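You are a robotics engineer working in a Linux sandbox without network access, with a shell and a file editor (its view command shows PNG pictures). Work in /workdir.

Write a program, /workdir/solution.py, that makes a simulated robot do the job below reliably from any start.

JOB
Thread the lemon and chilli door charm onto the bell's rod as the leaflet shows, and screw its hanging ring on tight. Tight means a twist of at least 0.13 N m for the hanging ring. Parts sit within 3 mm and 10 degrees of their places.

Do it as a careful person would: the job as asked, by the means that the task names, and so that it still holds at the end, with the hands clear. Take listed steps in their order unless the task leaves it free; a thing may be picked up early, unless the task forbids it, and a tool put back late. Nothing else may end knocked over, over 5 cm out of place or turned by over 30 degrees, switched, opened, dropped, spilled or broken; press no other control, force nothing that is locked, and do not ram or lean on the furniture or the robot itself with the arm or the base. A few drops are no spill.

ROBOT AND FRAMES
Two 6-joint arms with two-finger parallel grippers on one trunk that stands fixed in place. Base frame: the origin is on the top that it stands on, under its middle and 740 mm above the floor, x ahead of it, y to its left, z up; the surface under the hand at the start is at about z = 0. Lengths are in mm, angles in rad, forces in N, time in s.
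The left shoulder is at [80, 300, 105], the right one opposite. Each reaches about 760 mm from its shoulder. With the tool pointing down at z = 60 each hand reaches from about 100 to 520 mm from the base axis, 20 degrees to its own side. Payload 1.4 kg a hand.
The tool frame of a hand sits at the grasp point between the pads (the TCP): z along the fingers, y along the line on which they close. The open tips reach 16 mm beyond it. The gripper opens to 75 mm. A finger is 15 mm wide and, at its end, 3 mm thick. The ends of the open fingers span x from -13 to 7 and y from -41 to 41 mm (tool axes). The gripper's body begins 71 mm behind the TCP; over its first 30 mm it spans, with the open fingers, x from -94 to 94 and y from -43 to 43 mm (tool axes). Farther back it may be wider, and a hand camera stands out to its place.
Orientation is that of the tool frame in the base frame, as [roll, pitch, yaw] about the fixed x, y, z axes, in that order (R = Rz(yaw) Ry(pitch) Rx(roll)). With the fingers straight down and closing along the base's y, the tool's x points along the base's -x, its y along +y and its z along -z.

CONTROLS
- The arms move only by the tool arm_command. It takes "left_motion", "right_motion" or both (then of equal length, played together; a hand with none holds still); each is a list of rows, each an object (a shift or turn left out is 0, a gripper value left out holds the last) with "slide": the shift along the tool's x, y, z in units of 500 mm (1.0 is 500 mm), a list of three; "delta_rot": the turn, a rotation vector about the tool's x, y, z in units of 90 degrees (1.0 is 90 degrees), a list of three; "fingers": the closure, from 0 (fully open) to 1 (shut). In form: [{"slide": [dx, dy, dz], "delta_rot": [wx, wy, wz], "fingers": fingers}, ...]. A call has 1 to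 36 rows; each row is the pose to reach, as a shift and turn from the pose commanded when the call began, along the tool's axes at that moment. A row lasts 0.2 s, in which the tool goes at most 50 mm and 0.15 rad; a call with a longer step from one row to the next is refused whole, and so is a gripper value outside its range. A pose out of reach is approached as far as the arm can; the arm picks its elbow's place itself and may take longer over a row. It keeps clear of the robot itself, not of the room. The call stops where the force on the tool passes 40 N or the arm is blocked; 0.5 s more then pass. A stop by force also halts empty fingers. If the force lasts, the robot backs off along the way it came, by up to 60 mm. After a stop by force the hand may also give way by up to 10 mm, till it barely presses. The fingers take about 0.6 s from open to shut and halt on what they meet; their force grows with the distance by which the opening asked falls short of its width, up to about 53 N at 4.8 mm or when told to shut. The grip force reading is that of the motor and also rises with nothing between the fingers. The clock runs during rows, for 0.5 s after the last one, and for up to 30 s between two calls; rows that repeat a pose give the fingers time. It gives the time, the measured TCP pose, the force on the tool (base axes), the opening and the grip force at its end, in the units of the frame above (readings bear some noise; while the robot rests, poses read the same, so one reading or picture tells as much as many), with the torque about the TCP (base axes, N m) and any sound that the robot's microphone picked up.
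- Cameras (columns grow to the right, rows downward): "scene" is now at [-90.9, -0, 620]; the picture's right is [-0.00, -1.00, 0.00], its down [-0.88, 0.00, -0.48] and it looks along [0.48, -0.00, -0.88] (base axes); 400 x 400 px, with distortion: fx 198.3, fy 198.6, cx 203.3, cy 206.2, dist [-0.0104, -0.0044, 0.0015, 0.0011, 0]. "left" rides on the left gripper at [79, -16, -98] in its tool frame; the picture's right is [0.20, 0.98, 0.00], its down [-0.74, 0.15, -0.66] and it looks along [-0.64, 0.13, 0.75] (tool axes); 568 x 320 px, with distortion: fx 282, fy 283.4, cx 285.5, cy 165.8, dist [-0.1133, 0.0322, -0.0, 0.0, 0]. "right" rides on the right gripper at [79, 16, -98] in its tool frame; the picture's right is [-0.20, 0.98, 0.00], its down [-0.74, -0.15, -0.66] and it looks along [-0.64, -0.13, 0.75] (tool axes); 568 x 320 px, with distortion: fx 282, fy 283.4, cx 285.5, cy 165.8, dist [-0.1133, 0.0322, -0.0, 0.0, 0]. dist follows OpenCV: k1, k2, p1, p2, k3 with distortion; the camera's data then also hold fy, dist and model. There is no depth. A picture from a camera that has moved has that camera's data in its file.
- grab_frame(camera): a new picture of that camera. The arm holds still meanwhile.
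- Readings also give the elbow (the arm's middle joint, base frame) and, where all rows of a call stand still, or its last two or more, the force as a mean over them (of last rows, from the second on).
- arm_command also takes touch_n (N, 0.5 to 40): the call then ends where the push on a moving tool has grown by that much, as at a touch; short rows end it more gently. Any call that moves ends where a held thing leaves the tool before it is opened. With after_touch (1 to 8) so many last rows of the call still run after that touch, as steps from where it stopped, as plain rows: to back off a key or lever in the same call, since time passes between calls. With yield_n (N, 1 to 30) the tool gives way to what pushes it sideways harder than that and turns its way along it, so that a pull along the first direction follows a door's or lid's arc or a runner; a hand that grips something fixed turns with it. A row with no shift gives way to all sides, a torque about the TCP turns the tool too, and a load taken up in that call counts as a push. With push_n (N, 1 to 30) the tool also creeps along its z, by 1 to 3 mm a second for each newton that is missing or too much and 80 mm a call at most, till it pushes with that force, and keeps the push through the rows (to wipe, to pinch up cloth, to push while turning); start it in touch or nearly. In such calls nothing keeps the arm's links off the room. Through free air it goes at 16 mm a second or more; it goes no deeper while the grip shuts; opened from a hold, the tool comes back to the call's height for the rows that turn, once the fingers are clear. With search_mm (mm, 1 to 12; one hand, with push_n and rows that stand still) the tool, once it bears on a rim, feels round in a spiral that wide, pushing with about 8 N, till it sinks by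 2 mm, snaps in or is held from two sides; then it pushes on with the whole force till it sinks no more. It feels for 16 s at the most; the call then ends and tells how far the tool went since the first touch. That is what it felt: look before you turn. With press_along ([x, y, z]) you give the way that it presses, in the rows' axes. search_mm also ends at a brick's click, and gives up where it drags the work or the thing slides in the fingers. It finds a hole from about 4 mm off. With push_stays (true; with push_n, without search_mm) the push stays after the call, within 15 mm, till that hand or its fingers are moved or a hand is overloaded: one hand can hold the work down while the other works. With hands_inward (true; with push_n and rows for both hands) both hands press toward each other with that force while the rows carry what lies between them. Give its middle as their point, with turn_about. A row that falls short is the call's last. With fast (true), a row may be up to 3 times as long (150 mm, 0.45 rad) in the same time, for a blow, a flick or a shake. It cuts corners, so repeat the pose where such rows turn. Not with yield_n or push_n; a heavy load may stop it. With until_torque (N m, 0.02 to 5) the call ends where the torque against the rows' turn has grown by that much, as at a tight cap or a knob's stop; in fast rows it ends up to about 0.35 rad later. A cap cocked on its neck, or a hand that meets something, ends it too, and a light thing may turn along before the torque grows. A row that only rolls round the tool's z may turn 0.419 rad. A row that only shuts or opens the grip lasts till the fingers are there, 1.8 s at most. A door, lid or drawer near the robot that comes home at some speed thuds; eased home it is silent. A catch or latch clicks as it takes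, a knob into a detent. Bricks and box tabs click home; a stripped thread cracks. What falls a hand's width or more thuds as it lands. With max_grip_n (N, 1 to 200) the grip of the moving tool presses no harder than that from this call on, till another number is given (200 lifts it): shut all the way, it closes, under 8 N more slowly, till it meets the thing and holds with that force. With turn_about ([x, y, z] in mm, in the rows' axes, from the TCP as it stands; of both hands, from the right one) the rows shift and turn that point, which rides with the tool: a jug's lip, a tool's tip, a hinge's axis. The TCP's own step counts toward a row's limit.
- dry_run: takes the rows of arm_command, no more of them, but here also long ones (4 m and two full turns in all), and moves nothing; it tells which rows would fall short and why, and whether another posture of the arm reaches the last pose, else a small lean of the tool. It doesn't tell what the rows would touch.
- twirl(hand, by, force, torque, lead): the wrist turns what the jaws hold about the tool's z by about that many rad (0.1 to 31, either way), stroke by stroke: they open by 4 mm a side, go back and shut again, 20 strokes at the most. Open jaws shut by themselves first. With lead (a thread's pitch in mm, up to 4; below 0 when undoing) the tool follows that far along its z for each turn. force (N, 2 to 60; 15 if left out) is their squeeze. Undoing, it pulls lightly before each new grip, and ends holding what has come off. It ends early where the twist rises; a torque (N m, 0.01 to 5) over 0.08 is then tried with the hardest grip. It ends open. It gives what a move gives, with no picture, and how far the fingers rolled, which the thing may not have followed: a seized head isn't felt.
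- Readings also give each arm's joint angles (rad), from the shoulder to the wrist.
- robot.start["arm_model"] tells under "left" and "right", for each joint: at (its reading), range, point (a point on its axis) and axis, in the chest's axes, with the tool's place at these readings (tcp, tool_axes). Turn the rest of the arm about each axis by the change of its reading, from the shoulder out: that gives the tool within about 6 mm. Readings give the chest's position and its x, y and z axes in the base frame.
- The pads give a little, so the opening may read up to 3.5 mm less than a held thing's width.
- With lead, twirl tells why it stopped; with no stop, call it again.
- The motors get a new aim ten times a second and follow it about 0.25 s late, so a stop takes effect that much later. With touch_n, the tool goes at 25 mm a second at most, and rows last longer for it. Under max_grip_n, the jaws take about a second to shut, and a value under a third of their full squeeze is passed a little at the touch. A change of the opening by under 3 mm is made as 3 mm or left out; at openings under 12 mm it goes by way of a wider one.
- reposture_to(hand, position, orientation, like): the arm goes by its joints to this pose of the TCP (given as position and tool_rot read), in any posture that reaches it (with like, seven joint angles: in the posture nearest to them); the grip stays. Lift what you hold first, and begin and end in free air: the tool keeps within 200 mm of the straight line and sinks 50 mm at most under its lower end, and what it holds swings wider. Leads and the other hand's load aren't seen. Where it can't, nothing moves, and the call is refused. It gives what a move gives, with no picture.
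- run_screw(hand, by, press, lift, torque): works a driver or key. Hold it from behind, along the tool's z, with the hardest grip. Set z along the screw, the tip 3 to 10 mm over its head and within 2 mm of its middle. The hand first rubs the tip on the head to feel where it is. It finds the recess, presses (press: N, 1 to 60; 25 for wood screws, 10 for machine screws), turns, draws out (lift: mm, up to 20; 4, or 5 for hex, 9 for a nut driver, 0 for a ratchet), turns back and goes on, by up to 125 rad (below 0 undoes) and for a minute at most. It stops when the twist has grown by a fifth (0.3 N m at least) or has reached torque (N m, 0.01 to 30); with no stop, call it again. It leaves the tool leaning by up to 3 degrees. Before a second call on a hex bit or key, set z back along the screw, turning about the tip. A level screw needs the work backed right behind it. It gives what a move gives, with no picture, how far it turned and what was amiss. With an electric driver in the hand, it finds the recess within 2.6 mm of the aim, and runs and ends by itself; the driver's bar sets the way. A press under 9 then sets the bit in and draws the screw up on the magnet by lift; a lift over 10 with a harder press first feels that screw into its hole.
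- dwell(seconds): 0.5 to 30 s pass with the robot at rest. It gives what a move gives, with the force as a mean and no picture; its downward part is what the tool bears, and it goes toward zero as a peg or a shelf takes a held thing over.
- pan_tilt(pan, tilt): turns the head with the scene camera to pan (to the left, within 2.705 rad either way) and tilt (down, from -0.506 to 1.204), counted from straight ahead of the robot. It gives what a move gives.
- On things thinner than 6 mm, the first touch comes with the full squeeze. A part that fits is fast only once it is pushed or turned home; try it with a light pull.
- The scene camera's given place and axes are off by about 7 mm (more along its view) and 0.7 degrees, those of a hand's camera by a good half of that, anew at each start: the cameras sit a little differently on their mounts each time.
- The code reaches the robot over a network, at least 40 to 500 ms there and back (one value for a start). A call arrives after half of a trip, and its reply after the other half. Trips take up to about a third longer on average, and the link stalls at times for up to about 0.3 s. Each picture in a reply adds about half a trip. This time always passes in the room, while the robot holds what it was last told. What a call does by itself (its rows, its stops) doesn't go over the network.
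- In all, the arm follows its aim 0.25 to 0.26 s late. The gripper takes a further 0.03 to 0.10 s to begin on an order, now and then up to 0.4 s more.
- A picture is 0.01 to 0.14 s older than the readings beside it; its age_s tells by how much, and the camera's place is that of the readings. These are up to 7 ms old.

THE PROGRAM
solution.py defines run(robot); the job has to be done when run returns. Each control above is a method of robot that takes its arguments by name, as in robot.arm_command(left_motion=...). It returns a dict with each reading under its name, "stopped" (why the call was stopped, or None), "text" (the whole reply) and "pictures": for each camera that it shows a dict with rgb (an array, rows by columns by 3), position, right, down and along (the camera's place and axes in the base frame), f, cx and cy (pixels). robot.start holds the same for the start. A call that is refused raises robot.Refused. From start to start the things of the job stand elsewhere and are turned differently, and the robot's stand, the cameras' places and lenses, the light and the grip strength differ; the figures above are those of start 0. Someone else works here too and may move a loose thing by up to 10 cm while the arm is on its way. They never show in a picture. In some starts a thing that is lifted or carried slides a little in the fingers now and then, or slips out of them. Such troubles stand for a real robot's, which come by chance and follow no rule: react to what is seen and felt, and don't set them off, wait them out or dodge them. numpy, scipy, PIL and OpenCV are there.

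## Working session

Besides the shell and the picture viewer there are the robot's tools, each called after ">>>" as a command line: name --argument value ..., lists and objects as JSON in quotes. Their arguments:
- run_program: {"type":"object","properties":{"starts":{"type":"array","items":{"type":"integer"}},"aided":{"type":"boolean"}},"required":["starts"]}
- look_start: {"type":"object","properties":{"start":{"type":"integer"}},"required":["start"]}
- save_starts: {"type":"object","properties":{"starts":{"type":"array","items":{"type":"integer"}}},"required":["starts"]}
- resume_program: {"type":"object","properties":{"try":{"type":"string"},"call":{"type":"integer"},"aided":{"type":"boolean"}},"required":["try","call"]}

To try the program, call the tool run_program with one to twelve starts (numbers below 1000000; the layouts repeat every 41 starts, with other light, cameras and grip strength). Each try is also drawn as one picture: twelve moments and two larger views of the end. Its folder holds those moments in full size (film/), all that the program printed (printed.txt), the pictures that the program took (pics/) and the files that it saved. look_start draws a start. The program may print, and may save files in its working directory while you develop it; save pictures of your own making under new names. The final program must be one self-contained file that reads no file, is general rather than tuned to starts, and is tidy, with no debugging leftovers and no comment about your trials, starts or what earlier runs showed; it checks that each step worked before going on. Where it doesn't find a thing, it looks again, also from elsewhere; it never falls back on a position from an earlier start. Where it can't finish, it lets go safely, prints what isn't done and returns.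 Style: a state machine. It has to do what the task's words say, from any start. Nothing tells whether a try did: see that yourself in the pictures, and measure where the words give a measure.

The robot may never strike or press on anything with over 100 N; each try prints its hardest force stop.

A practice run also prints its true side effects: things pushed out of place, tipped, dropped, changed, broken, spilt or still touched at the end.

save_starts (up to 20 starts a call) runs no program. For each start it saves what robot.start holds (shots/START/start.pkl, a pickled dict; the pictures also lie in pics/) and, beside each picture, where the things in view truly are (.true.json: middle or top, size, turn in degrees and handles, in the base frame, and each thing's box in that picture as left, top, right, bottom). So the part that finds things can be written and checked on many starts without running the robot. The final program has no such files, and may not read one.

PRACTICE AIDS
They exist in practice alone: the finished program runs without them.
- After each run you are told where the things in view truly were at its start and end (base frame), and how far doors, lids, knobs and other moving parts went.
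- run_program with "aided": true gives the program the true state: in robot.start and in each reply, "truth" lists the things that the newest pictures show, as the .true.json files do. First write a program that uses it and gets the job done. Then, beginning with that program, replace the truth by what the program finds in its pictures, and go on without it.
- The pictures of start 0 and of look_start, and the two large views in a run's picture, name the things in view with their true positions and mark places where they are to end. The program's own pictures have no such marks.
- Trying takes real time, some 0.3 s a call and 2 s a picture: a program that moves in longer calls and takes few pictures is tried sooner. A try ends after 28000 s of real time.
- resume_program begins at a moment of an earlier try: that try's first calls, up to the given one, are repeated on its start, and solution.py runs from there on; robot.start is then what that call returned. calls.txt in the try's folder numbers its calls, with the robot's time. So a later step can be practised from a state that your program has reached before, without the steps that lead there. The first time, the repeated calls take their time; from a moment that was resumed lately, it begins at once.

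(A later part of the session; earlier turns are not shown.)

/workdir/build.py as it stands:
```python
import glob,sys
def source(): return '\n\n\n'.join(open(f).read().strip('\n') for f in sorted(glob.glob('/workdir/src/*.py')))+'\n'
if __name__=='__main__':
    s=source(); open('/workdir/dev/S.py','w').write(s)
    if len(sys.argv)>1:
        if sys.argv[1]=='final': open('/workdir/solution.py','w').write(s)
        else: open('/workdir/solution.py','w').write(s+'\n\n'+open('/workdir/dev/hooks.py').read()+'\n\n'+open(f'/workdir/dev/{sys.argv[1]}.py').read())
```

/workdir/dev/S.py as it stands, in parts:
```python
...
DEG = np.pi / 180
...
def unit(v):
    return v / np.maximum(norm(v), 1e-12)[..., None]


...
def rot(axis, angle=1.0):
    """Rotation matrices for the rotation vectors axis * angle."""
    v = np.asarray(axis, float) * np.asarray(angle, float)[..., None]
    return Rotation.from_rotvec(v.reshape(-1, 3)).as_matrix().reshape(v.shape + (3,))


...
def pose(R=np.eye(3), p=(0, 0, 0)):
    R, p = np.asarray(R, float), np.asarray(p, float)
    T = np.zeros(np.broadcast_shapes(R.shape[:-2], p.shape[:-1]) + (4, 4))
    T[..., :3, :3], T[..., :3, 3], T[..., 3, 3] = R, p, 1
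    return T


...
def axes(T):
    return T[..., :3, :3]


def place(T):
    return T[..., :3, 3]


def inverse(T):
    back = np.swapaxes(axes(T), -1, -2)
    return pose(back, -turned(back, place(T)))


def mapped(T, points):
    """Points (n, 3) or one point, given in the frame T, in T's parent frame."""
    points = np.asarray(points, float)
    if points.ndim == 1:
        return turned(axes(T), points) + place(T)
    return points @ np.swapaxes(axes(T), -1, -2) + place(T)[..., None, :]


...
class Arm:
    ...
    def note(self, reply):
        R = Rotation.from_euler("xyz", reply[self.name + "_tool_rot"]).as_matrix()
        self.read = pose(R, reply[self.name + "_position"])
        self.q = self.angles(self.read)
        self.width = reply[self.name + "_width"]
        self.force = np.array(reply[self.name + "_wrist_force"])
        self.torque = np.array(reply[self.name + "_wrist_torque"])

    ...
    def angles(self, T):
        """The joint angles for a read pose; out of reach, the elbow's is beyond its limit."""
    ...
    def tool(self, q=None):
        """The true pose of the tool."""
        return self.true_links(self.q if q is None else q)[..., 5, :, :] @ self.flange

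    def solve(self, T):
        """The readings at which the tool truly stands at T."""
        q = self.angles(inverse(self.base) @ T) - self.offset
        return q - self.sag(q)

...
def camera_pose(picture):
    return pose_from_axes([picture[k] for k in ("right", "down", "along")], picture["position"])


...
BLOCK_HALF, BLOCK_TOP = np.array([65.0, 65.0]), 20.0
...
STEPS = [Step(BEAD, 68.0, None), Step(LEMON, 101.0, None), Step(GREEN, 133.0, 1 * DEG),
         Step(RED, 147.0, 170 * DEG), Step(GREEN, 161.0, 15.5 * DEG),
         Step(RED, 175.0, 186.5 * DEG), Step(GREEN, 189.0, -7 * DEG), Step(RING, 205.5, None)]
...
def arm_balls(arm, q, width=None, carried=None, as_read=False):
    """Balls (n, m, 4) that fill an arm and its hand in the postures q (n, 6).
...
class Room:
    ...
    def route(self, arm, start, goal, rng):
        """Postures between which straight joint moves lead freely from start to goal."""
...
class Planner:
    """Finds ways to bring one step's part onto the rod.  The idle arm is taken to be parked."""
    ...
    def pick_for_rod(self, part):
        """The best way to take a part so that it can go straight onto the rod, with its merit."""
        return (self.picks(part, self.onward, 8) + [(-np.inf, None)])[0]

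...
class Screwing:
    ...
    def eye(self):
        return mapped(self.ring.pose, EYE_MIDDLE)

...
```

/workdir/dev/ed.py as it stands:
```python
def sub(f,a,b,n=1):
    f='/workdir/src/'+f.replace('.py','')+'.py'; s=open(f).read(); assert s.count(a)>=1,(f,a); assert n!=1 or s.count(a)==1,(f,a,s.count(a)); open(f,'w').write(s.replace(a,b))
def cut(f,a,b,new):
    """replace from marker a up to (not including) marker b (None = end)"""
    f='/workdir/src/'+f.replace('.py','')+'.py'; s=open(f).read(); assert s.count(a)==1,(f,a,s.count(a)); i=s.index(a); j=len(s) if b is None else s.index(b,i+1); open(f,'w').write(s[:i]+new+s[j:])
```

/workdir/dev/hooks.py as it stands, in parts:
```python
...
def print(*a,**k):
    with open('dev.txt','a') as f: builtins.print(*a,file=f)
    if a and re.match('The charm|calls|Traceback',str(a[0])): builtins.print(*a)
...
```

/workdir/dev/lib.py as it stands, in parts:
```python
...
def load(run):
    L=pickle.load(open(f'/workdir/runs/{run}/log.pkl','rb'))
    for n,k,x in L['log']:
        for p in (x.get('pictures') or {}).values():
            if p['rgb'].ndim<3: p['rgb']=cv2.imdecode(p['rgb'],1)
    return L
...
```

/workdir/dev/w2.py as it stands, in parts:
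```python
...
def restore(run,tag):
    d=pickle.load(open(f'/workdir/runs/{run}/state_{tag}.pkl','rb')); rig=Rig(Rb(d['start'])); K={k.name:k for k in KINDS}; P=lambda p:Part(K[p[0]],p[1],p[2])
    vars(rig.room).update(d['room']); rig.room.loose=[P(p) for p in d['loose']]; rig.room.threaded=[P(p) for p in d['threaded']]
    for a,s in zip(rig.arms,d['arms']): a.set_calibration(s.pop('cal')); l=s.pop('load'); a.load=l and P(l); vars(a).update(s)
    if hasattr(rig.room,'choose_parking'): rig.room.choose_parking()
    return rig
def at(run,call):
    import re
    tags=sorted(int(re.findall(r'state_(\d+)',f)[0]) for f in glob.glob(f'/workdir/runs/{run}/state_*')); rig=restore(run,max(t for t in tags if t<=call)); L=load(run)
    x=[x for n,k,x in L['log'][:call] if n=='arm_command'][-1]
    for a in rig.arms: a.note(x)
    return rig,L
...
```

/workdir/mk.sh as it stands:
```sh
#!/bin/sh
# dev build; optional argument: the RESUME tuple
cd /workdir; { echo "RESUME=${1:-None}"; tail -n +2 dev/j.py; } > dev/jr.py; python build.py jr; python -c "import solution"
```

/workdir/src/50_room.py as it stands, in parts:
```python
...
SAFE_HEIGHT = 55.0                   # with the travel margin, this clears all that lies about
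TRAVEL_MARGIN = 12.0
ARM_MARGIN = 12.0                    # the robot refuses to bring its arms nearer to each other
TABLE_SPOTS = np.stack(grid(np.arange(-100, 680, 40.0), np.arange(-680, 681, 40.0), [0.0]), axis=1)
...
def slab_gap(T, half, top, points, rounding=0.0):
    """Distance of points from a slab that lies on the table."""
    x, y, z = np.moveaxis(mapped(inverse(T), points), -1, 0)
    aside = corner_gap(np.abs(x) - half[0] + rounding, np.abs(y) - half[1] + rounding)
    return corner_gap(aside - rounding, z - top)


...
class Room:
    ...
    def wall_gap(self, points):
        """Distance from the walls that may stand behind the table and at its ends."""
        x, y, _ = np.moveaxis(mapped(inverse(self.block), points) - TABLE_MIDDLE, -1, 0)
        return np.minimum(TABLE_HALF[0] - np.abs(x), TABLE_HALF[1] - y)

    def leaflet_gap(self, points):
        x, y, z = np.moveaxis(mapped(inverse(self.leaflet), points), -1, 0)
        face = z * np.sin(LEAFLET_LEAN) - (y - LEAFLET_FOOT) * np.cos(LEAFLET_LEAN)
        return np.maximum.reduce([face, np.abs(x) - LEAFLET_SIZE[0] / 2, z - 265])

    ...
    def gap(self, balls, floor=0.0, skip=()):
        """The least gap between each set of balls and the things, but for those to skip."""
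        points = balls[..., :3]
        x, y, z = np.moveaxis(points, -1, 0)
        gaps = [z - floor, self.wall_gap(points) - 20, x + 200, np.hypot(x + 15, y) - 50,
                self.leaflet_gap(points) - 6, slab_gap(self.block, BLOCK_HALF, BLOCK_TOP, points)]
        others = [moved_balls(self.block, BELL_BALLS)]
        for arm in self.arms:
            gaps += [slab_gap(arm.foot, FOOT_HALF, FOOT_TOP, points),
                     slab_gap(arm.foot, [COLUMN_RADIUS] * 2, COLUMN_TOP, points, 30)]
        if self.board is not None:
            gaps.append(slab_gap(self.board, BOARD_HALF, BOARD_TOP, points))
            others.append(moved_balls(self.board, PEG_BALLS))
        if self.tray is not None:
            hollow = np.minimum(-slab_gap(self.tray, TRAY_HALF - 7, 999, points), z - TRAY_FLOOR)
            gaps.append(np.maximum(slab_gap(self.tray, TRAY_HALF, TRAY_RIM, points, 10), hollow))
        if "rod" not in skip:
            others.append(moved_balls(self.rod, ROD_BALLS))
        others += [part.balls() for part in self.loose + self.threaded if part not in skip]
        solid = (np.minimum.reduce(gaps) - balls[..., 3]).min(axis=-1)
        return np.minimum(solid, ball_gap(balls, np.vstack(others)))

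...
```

View /workdir/runs/049_start331/film.png

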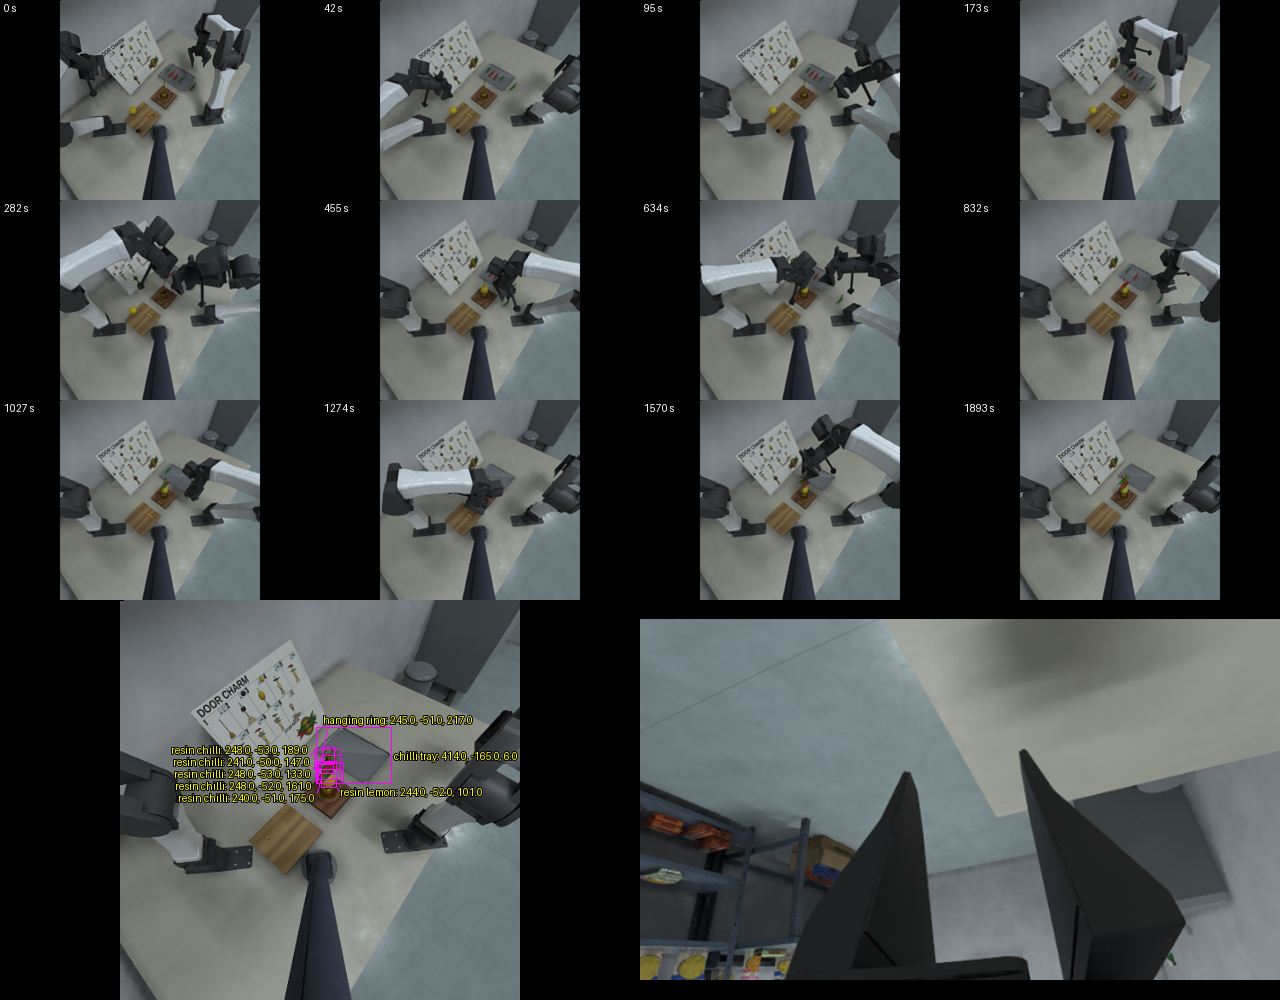

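```bash
cd /workdir/dev && cat > t41.py <<'E'
from w2 import *
for call in(167,168,171,176,181):
    rig,L=at('049_start331',call); a=rig.arms[0]; B=arm_balls(a,a.q[None])[0]; P=mapped(inverse(rig.room.block),B[:,:3])
    k=np.argsort(-(P[:,2]+B[:,3]))[:4]; print(call,np.c_[P[k],B[k,3]].round().tolist(),'ymax',(P[:,1]+B[:,3]).max().round(), 'tcp',mapped(inverse(rig.room.block),place(a.tool())).round())
E
python t41.py; cd ..; cat > solution.py <<'E'
import numpy as np, cv2
def run(robot):
    ims=[]
    for pan,tilt in((0.8,0.0),(0,0.0),(-0.8,0.0)):
        robot.pan_tilt(pan=pan,tilt=tilt); p=robot.grab_frame(camera='scene')['pictures']['scene']; ims.append(p)
    import pickle; pickle.dump(ims,open('up.pkl','wb'))
    cv2.imwrite('up.png',np.hstack([p['rgb'] for p in ims])[...,::-1])
E
```

```text
167 [[-320.0, 292.0, 693.0, 16.0], [-360.0, 192.0, 660.0, 43.0], [-324.0, 271.0, 684.0, 17.0], [-383.0, 301.0, 684.0, 16.0]] ymax 390.0 tcp [-331.  371.  616.]
168 [[-248.0, 268.0, 692.0, 16.0], [-318.0, 187.0, 659.0, 43.0], [-259.0, 249.0, 683.0, 17.0], [-305.0, 298.0, 682.0, 16.0]] ymax 369.0 tcp [-232.  346.  615.]
171 [[-263.0, 267.0, 692.0, 16.0], [-334.0, 185.0, 663.0, 43.0], [-322.0, 295.0, 688.0, 16.0], [-274.0, 248.0, 684.0, 17.0]] ymax 370.0 tcp [-256.  347.  617.]
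176 [[-271.0, 273.0, 690.0, 16.0], [-339.0, 187.0, 663.0, 43.0], [-331.0, 298.0, 686.0, 16.0], [-281.0, 253.0, 683.0, 17.0]] ymax 374.0 tcp [-268.  352.  613.]
181 [[-276.0, 279.0, 693.0, 16.0], [-338.0, 189.0, 664.0, 43.0], [-337.0, 300.0, 687.0, 16.0], [-285.0, 259.0, 686.0, 17.0]] ymax 380.0 tcp [-275.  358.  617.]
```

>>> run_program --starts '[331,3,44,344]' --aided true

```text
start 331: the program ran to its end; ended at 7 s after 6 calls; force stops 0; side effects: none; picture: runs/050_start331/film.png
truly, at the start (base frame, mm): coal bead middle [32.0, 125.0, 18.0], turned 58.0 degrees; resin lemon middle [158.0, 153.0, 35.0], turned 145.0 degrees; resin chilli middle [306.0, -270.0, 7.0], turned -52.0 degrees; resin chilli middle [445.0, -133.0, 11.0], turned -50.0 degrees; resin chilli middle [384.0, -198.0, 11.0], turned 131.0 degrees; resin chilli middle [415.0, -163.0, 11.0], turned -41.0 degrees; resin chilli middle [475.0, -107.0, 11.0], turned 139.0 degrees; hanging ring middle [122.0, 43.0, 16.0], turned -15.0 degrees; chilli tray middle [414.0, -165.0, 6.0], turned -45.0 degrees; charm leaflet middle [508.0, 118.0, 133.0], turned -40.0 degrees; bell rod middle [245.0, -52.0, 114.0], turned -45.0 degrees; threading block middle [245.0, -52.0, 14.0], turned -45.0 degrees; lemon board middle [110.0, 96.0, 12.0], turned -45.0 degrees
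truly, at the end (base frame, mm): resin chilli middle [445.0, -133.0, 11.0], turned -50.0 degrees; resin chilli middle [384.0, -198.0, 11.0], turned 131.0 degrees; resin chilli middle [415.0, -163.0, 11.0], turned -41.0 degrees; resin chilli middle [475.0, -107.0, 11.0], turned 139.0 degrees; chilli tray middle [414.0, -165.0, 6.0], turned -45.0 degrees; charm leaflet middle [508.0, 118.0, 133.0], turned -40.0 degrees

start 3: the program ran to its end; ended at 6 s after 6 calls; force stops 0; side effects: none; picture: runs/050_start3/film.png
truly, at the start (base frame, mm): coal bead middle [32.0, 125.0, 18.0], turned 58.0 degrees; resin lemon middle [158.0, 153.0, 35.0], turned 145.0 degrees; resin chilli middle [306.0, -270.0, 7.0], turned -52.0 degrees; resin chilli middle [445.0, -133.0, 11.0], turned -50.0 degrees; resin chilli middle [384.0, -198.0, 11.0], turned 131.0 degrees; resin chilli middle [415.0, -163.0, 11.0], turned -41.0 degrees; resin chilli middle [475.0, -107.0, 11.0], turned 139.0 degrees; hanging ring middle [122.0, 43.0, 16.0], turned -15.0 degrees; chilli tray middle [414.0, -165.0, 6.0], turned -45.0 degrees; charm leaflet middle [508.0, 118.0, 133.0], turned -40.0 degrees; bell rod middle [245.0, -52.0, 114.0], turned -45.0 degrees; threading block middle [245.0, -52.0, 14.0], turned -45.0 degrees; lemon board middle [110.0, 96.0, 12.0], turned -45.0 degrees
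truly, at the end (base frame, mm): resin chilli middle [306.0, -270.0, 7.0], turned -52.0 degrees; resin chilli middle [445.0, -133.0, 11.0], turned -50.0 degrees; resin chilli middle [384.0, -198.0, 11.0], turned 131.0 degrees; resin chilli middle [415.0, -163.0, 11.0], turned -41.0 degrees; resin chilli middle [475.0, -107.0, 11.0], turned 139.0 degrees; chilli tray middle [414.0, -165.0, 6.0], turned -45.0 degrees; charm leaflet middle [508.0, 118.0, 133.0], turned -40.0 degrees

start 44: the program ran to its end; ended at 6 s after 6 calls; force stops 0; side effects: none; picture: runs/050_start44/film.png
truly, at the start (base frame, mm): coal bead middle [32.0, 125.0, 18.0], turned 58.0 degrees; resin lemon middle [158.0, 153.0, 35.0], turned 145.0 degrees; resin chilli middle [306.0, -270.0, 7.0], turned -52.0 degrees; resin chilli middle [445.0, -133.0, 11.0], turned -50.0 degrees; resin chilli middle [384.0, -198.0, 11.0], turned 131.0 degrees; resin chilli middle [415.0, -163.0, 11.0], turned -41.0 degrees; resin chilli middle [475.0, -107.0, 11.0], turned 139.0 degrees; hanging ring middle [122.0, 43.0, 16.0], turned -15.0 degrees; chilli tray middle [414.0, -165.0, 6.0], turned -45.0 degrees; charm leaflet middle [508.0, 118.0, 133.0], turned -40.0 degrees; bell rod middle [245.0, -52.0, 114.0], turned -45.0 degrees; threading block middle [245.0, -52.0, 14.0], turned -45.0 degrees; lemon board middle [110.0, 96.0, 12.0], turned -45.0 degrees
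truly, at the end (base frame, mm): resin chilli middle [445.0, -133.0, 11.0], turned -50.0 degrees; resin chilli middle [384.0, -198.0, 11.0], turned 131.0 degrees; resin chilli middle [415.0, -163.0, 11.0], turned -41.0 degrees; resin chilli middle [475.0, -107.0, 11.0], turned 139.0 degrees; chilli tray middle [414.0, -165.0, 6.0], turned -45.0 degrees; charm leaflet middle [508.0, 118.0, 133.0], turned -40.0 degrees

start 344: the program ran to its end; ended at 6 s after 6 calls; force stops 0; side effects: none; picture: runs/050_start344/film.png
truly, at the start (base frame, mm): resin lemon middle [365.0, 337.0, 35.0], turned 86.0 degrees; resin chilli middle [185.0, -68.0, 7.0], turned -74.0 degrees; resin chilli middle [369.0, -41.0, 11.0], turned -91.0 degrees; resin chilli middle [281.0, -49.0, 11.0], turned 90.0 degrees; resin chilli middle [327.0, -43.0, 11.0], turned -82.0 degrees; resin chilli middle [409.0, -41.0, 11.0], turned 98.0 degrees; hanging ring middle [211.0, 272.0, 12.0], turned -13.0 degrees; lemon board middle [300.0, 342.0, 12.0], turned -100.0 degrees; bell rod middle [286.0, 140.0, 114.0], turned -90.0 degrees; threading block middle [286.0, 140.0, 14.0], turned -90.0 degrees; charm leaflet middle [575.0, 137.0, 133.0], turned -90.0 degrees; chilli tray middle [325.0, -45.0, 6.0], turned -86.0 degrees
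truly, at the end (base frame, mm): resin lemon middle [365.0, 337.0, 35.0], turned 86.0 degrees; resin chilli middle [409.0, -41.0, 11.0], turned 98.0 degrees; lemon board middle [300.0, 342.0, 12.0], turned -100.0 degrees; charm leaflet middle [575.0, 137.0, 133.0], turned -90.0 degrees; chilli tray middle [325.0, -45.0, 6.0], turned -86.0 degrees
```

```bash
cd /workdir && ./mk.sh && python -c "
import cv2,numpy as np
cv2.imwrite('dev/v.png',cv2.resize(np.vstack([cv2.imread(f'runs/050_start{k}/up.png') for k in(331,3,44,344)]),None,fx=.8,fy=.8,interpolation=cv2.INTER_AREA))"
```

```text
(no output)
```

View /workdir/dev/v.png

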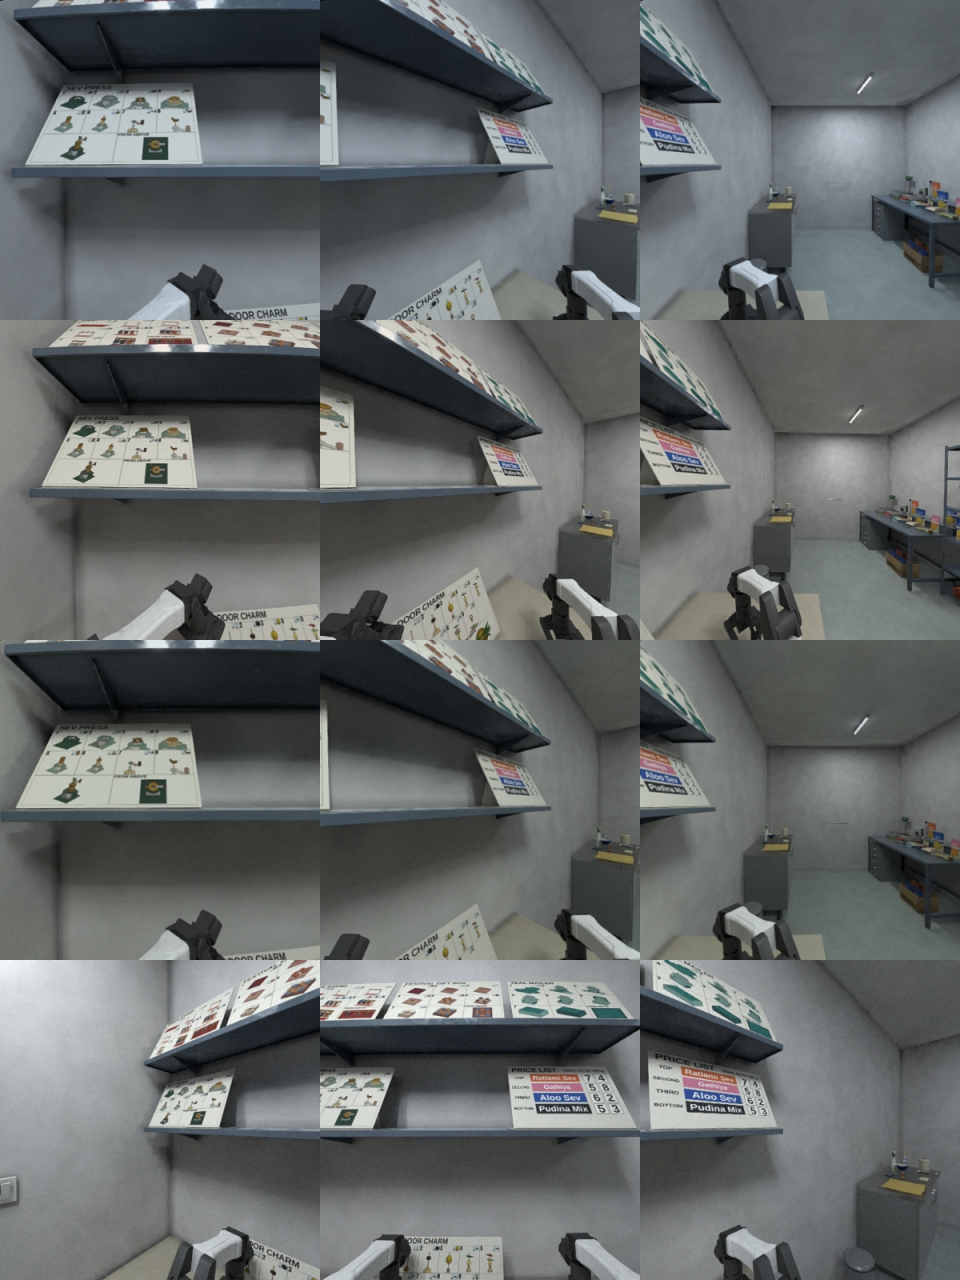

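```bash
cd /workdir/dev && cat > t42.py <<'E'
from w2 import *
def ray(k,i,u,v,block):
    p=pickle.load(open(f'/workdir/runs/050_start{k}/up.pkl','rb'))[i]; T=inverse(block)@camera_pose(p); u=u/.8-400*i; v=(v/.8)%400
    return place(T),unit(axes(T)@[(u-p['cx'])/p['f'],(v-p['cy'])/p['f'],1])
def tri(*R):
    A=sum(np.eye(3)-np.outer(d,d) for o,d in R); b=sum((np.eye(3)-np.outer(d,d))@o for o,d in R); return np.linalg.solve(A,b).round()
def aty(r,y): return (r[0]+r[1]*(y-r[0][1])/r[1][1]).round()
B1=pose(rot(Z,-45*DEG),[245,-52,0]); B2=pose(rot(Z,-90*DEG),[286,140,0])
print('left front',tri(ray(331,0,12,176,B1),ray(344,0,146,1131,B2)),'right front',tri(ray(331,2,721,168,B1),ray(344,2,783,1134,B2)))
print('bracket',aty(ray(331,0,123,186,B1),425),aty(ray(344,1,355,1146,B2),425),aty(ray(344,1,591,1145,B2),425))
for y in(150,175,200): print(aty(ray(344,1,470,1139,B2),y),aty(ray(331,0,200,178,B1),y))
for run in [r.split('/')[-1] for p in('048','049') for r in sorted(glob.glob(f'/workdir/runs/{p}_*'))]:
    rig,L=at(run,60); Q=[[],[]]
    for n,k,x in L['log']:
        if n=='arm_command':
            for i,a in enumerate(rig.arms):
                if a.name+'_motion' in k and 'slide' in k[a.name+'_motion'][0]:
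                    rows=k[a.name+'_motion']; Q[i]+=list(a.angles(a.read@pose(rot(np.array([r['delta_rot'] for r in rows])*np.pi/2),np.array([r['slide'] for r in rows])*500)))
                a.note(x)
    B=np.concatenate([arm_balls(a,np.array(q),75).reshape(-1,4) for a,q in zip(rig.arms,Q)]); P=mapped(inverse(rig.room.block),B[:,:3]); top=P[:,2]+B[:,3]
    print(run,'top',top.max().round(),'top behind y>130',top[P[:,1]+B[:,3]>130].max().round(),'y>300',top[P[:,1]+B[:,3]>300].max(initial=0).round(),'xmin high',(B[:,0]-B[:,3])[top>500].min().round())
E
python t42.py
```

```text
left front [-669.  215.  689.] right front [659. 171. 692.]
bracket [-471.  425.  645.] [-441.  425.  624.] [630. 425. 628.]
[102. 150. 678.] [-261.  150.  695.]
[100. 175. 676.] [-255.  175.  693.]
[ 98. 200. 674.] [-250.  200.  691.]
048_start324 top 566.0 top behind y>130 470.0 y>300 0.0 xmin high 102.0
048_start331 top 518.0 top behind y>130 511.0 y>300 461.0 xmin high 156.0
048_start334 top 576.0 top behind y>130 504.0 y>300 0.0 xmin high 52.0
048_start335 top 546.0 top behind y>130 495.0 y>300 0.0 xmin high -5.0
048_start336 top 582.0 top behind y>130 482.0 y>300 0.0 xmin high 52.0
048_start337 top 567.0 top behind y>130 461.0 y>300 0.0 xmin high 26.0
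048_start338 top 539.0 top behind y>130 482.0 y>300 0.0 xmin high 19.0
048_start339 top 552.0 top behind y>130 509.0 y>300 301.0 xmin high 43.0
048_start340 top 555.0 top behind y>130 457.0 y>300 223.0 xmin high 20.0
048_start341 top 582.0 top behind y>130 473.0 y>300 0.0 xmin high 78.0
048_start342 top 573.0 top behind y>130 459.0 y>300 0.0 xmin high 3.0
048_start343 top 559.0 top behind y>130 504.0 y>300 402.0 xmin high 1.0
049_start331 top 738.0 top behind y>130 738.0 y>300 721.0 xmin high -89.0
049_start344 top 566.0 top behind y>130 480.0 y>300 0.0 xmin high 4.0
049_start345 top 587.0 top behind y>130 461.0 y>300 0.0 xmin high -12.0
049_start346 top 644.0 top behind y>130 536.0 y>300 354.0 xmin high -1.0
049_start347 top 606.0 top behind y>130 478.0 y>300 319.0 xmin high -0.0
049_start348 top 571.0 top behind y>130 502.0 y>300 0.0 xmin high 4.0
049_start368 top 609.0 top behind y>130 515.0 y>300 0.0 xmin high -12.0
049_start369 top 578.0 top behind y>130 471.0 y>300 0.0 xmin high 1.0
049_start370 top 608.0 top behind y>130 514.0 y>300 0.0 xmin high 9.0
049_start371 top 632.0 top behind y>130 502.0 y>300 372.0 xmin high 3.0
049_start373 top 608.0 top behind y>130 450.0 y>300 0.0 xmin high 4.0
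049_start374 top 591.0 top behind y>130 512.0 y>300 270.0 xmin high -21.0
```

```bash
cd /workdir/dev && cat > e1.py <<'E'
from ed import *
sub('50_room.py','''TRAVEL_MARGIN = 12.0
''','''CEILING = 600.0                      # the wall's shelves and the robot's head are above it
TRAVEL_MARGIN = 12.0
''')
sub('50_room.py','''        gaps = [z - floor, self.wall_gap(points) - 20, x + 200, np.hypot(x + 15, y) - 50,
                self.leaflet_gap(points) - 6, slab_gap(self.block, BLOCK_HALF, BLOCK_TOP, points)]
''','''        mast = np.hypot(x + 15, y) - 50
        gaps = [z - floor, CEILING - z, self.wall_gap(points) - 20, x + 200, mast,
                self.leaflet_gap(points) - 6, slab_gap(self.block, BLOCK_HALF, BLOCK_TOP, points)]
''')
E
python e1.py; cd ..; python build.py; cd dev; cat t36.py | head -30; cat > t43.py <<'E'
from d import *
import sys
def tr(run,a,b,name):
    L=load(run); last=None
    for i in range(a,b+1):
        n,k,x=L['log'][i-1]; s=[(t['centre'],t['yaw'],t['tilt']) for t in x.get('truth') or [] if t['name']==name and t['centre'][2]<120]
        arm=[m for m in('left','right') if m+'_motion' in k]
        print(i,n[:4],arm and (x[arm[0]+'_position'],x[arm[0]+'_width']),s if s!=last else ''); last=s
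tr(sys.argv[1],int(sys.argv[2]),int(sys.argv[3]),sys.argv[4] if len(sys.argv)>4 else 'resin chilli')
E
for c in "331 158" "346 239" "348 268" "370 169"; do set -- $c; echo $c; grep -B1 -A4 "#$2 pick" ../runs/049_start$1/dev.txt | grep find | cut -c1-150; python t43.py 049_start$1 $(($2-4)) $2 | cut -c1-200; done
```

```text
from d import *
import sys
T=[];F=0;Ls=[];Hs=[]
for k in range(int(sys.argv[1]),41,2):
    try: rig=truth_room(k)
    except Exception as e: print(k,'skip',repr(e)[:60]); continue
    room=rig.room; rng=rig.rng
    for a in room.arms: a.q=a.parked
    for a in room.arms:
        Q=[a.parked]
        for j in range(30):
            p=TABLE_SPOTS[room.on_table(TABLE_SPOTS,100)]; p=p[rng.integers(len(p))]+rng.uniform(0,150)*Z
            q=rig.viewpoints(a,p,(170,260),(-10,60),count=200)
            if not len(q): continue
            c=room.clearance(a,q); q=q[(c>5)&(c<30)]
            if len(q): Q.append(q[0])
            if len(Q)>8: break
        for s,g in zip(Q,Q[1:]):
            t=time.time()
            try:
                p=room.route(a,s,g,rng)
                if len(p)>2: T.append(time.time()-t); Ls.append(norm(np.diff(p,axis=0)*JOINT_LEVER).sum()/norm((g-s)*JOINT_LEVER)); B=arm_balls(a,p[1:-1]); Hs.append((B[...,2]+B[...,3]).max())
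            except Setback: F+=1; print('fail',k,a.name,s,g,room.clearance(a,np.array([s,g])),round(time.time()-t))
print(len(T),F,np.percentile(T,[50,90,99,100]),np.percentile(Ls,[50,90,99,100]),np.percentile(Hs,[50,90,99,100]))
331 158
  455 #148 find [12s cpu 2] green [ 184. -200.    8.] err [-3.1  0.5  0.5] tilt 0/0 yaw 2 0.90 left az-45 t30 r0 w17+16
  519 #165 find [23s cpu 3] green [ 302. -274.    8.] err [-3.7 -3.6  0.5] tilt 0/0 yaw 3 0.85 left az-49 t40 r-0 w17+16
154 grab [] [([306.0, -270.0, 7.0], -52.0, 0), ([445.0, -133.0, 11.0], -50.0, 0), ([187.0, -200.0, 7.0], -47.0, 0), ([415.0, -163.0, 11.0], -41.0, 0), ([475.0, -107.0, 11.0], 139.0, 0)]
155 arm_ ([193.2, -181.6, 14.8], 32.8) [([306.0, -270.0, 7.0], -52.0, 0), ([445.0, -133.0, 11.0], -50.0, 0), ([202.0, -297.0, 7.0], -45.0, 0), ([415.0, -163.0, 11.0], -41.0, 0), ([475.0, -107.0, 11.0]
156 arm_ ([193.8, -181.3, 13.3], 32.8) 
157 arm_ ([193.5, -181.6, 13.1], 0.0) 
158 arm_ ([197.0, -175.9, 13.8], 33.0) 
346 239
  648 #232 find [19s cpu 2] red c [ 368. -259.   12.] err [-2.5 -0.4  0.5] tilt 0/0 yaw 2 0.93 right az87 t-25 r0 w17+16
  691 #247 find [16s cpu 4] red c [ 308. -252.   12.] err [-0.5 -1.7  0.5] tilt 0/0 yaw 2 0.92 right az86 t0 r0 w17+6
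235 arm_ ([369.9, -230.2, 88.4], 34.8) [([371.0, -259.0, 11.0], -95.0, 0), ([281.0, -261.0, 11.0], 86.0, 0)]
236 grab [] 
237 arm_ ([370.2, -250.4, 25.4], 31.9) [([309.0, -250.0, 11.0], -96.0, 0), ([281.0, -261.0, 11.0], 86.0, 0)]
238 arm_ ([369.9, -251.1, 25.1], 0.0) 
239 arm_ ([370.1, -251.4, 25.2], 32.2) 
348 268
  683 #259 find [10s cpu 2] red c [138. -82.   8.] err [-1.4 -0.4  0.5] tilt 0/0 yaw 2 0.89 left az1 t30 r0 w17+16
  747 #281 find [32s cpu 7] red c [144.   2.   8.] err [-2.1 -0.3  0.5] tilt 0/0 yaw 3 0.88 right az179 t0 r0 w17+16
264 grab [] [([246.0, -83.0, 11.0], 86.0, 0), ([139.0, -82.0, 7.0], 179.0, 0)]
265 arm_ ([116.1, -103.2, 24.1], 32.0) [([246.0, -83.0, 11.0], 86.0, 0), ([146.0, 2.0, 7.0], 176.0, 0)]
266 arm_ ([115.5, -102.8, 21.8], 32.0) 
267 arm_ ([115.7, -102.9, 21.9], 0.7) 
268 arm_ ([115.6, -99.4, 21.5], 32.8) 
370 169
  444 #162 find [10s cpu 1] red c [ 344. -286.    8.] err [-0.8 -1.   0.5] tilt 0/0 yaw 3 0.89 right az-74 t30 r-0 w17+16
  482 #176 find [15s cpu 5] red c [ 369. -108.   11.] err [-2.   0.6  0.1] tilt 0/0 yaw 2 0.91 right az87 t-0 r-0 w17+16
165 arm_ ([334.0, -247.7, 85.6], 32.3) [([242.0, -108.0, 11.0], -84.0, 0), ([371.0, -109.0, 11.0], -95.0, 0), ([345.0, -285.0, 7.0], -77.0, 0), ([410.0, -111.0, 11.0], 94.0, 0)]
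166 grab [] 
167 arm_ ([341.7, -273.8, 22.1], 32.3) [([242.0, -108.0, 11.0], -84.0, 0), ([371.0, -109.0, 11.0], -95.0, 0), ([290.0, -290.0, 7.0], -77.0, 0), ([410.0, -111.0, 11.0], 94.0, 0)]
168 arm_ ([342.5, -273.8, 21.3], 0.0) 
169 arm_ ([344.1, -273.4, 21.4], 33.0) 
```

```bash
cd /workdir/dev && (timeout 550 python t36.py 0 & timeout 550 python t36.py 1; wait); cat > t44.py <<'E'
from w2 import *
rig=restore('049_start331',165); room=rig.room; P=Planner(room,STEPS[2]); rig.arms[1].q=rig.arms[1].parked
for part in [p for p in room.loose if p.kind is GREEN]:
    m,r=P.pick_for_rod(part)
    if r:
        for i in range(4):
            t=time.time()
            try: w=room.route(r.arm,r.arm.parked,r.arm.solve(r.way[0]),rig.rng); print(place(part.pose).round(),m,len(w),place(r.arm.tool(w)).round().tolist(),round(time.time()-t,1))
            except Setback as e: print(e,time.time()-t)
E
python t44.py
```

```text
193 0 [0.08 0.33 1.48 2.17] [1.11 1.53 1.99 2.34] [469.37 535.5  585.11 586.85]
197 0 [0.08 0.29 1.81 2.12] [1.09 1.58 2.   2.27] [463.9  539.98 566.96 580.21]
[ 298. -272.    8.] -2.976326625549606 6 [[60.0, 550.0, 170.0], [108.0, 576.0, 369.0], [169.0, 491.0, 360.0], [328.0, 323.0, 351.0], [272.0, -72.0, 309.0], [269.0, -238.0, 79.0]] 1.7
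[ 298. -272.    8.] -2.976326625549606 4 [[60.0, 550.0, 170.0], [161.0, 499.0, 320.0], [277.0, 80.0, 229.0], [269.0, -238.0, 79.0]] 1.1
[ 298. -272.    8.] -2.976326625549606 4 [[60.0, 550.0, 170.0], [104.0, 570.0, 345.0], [156.0, 163.0, 286.0], [269.0, -238.0, 79.0]] 1.5
[ 298. -272.    8.] -2.976326625549606 5 [[60.0, 550.0, 170.0], [139.0, 485.0, 395.0], [315.0, 237.0, 314.0], [340.0, -149.0, 382.0], [269.0, -238.0, 79.0]] 0.6
```

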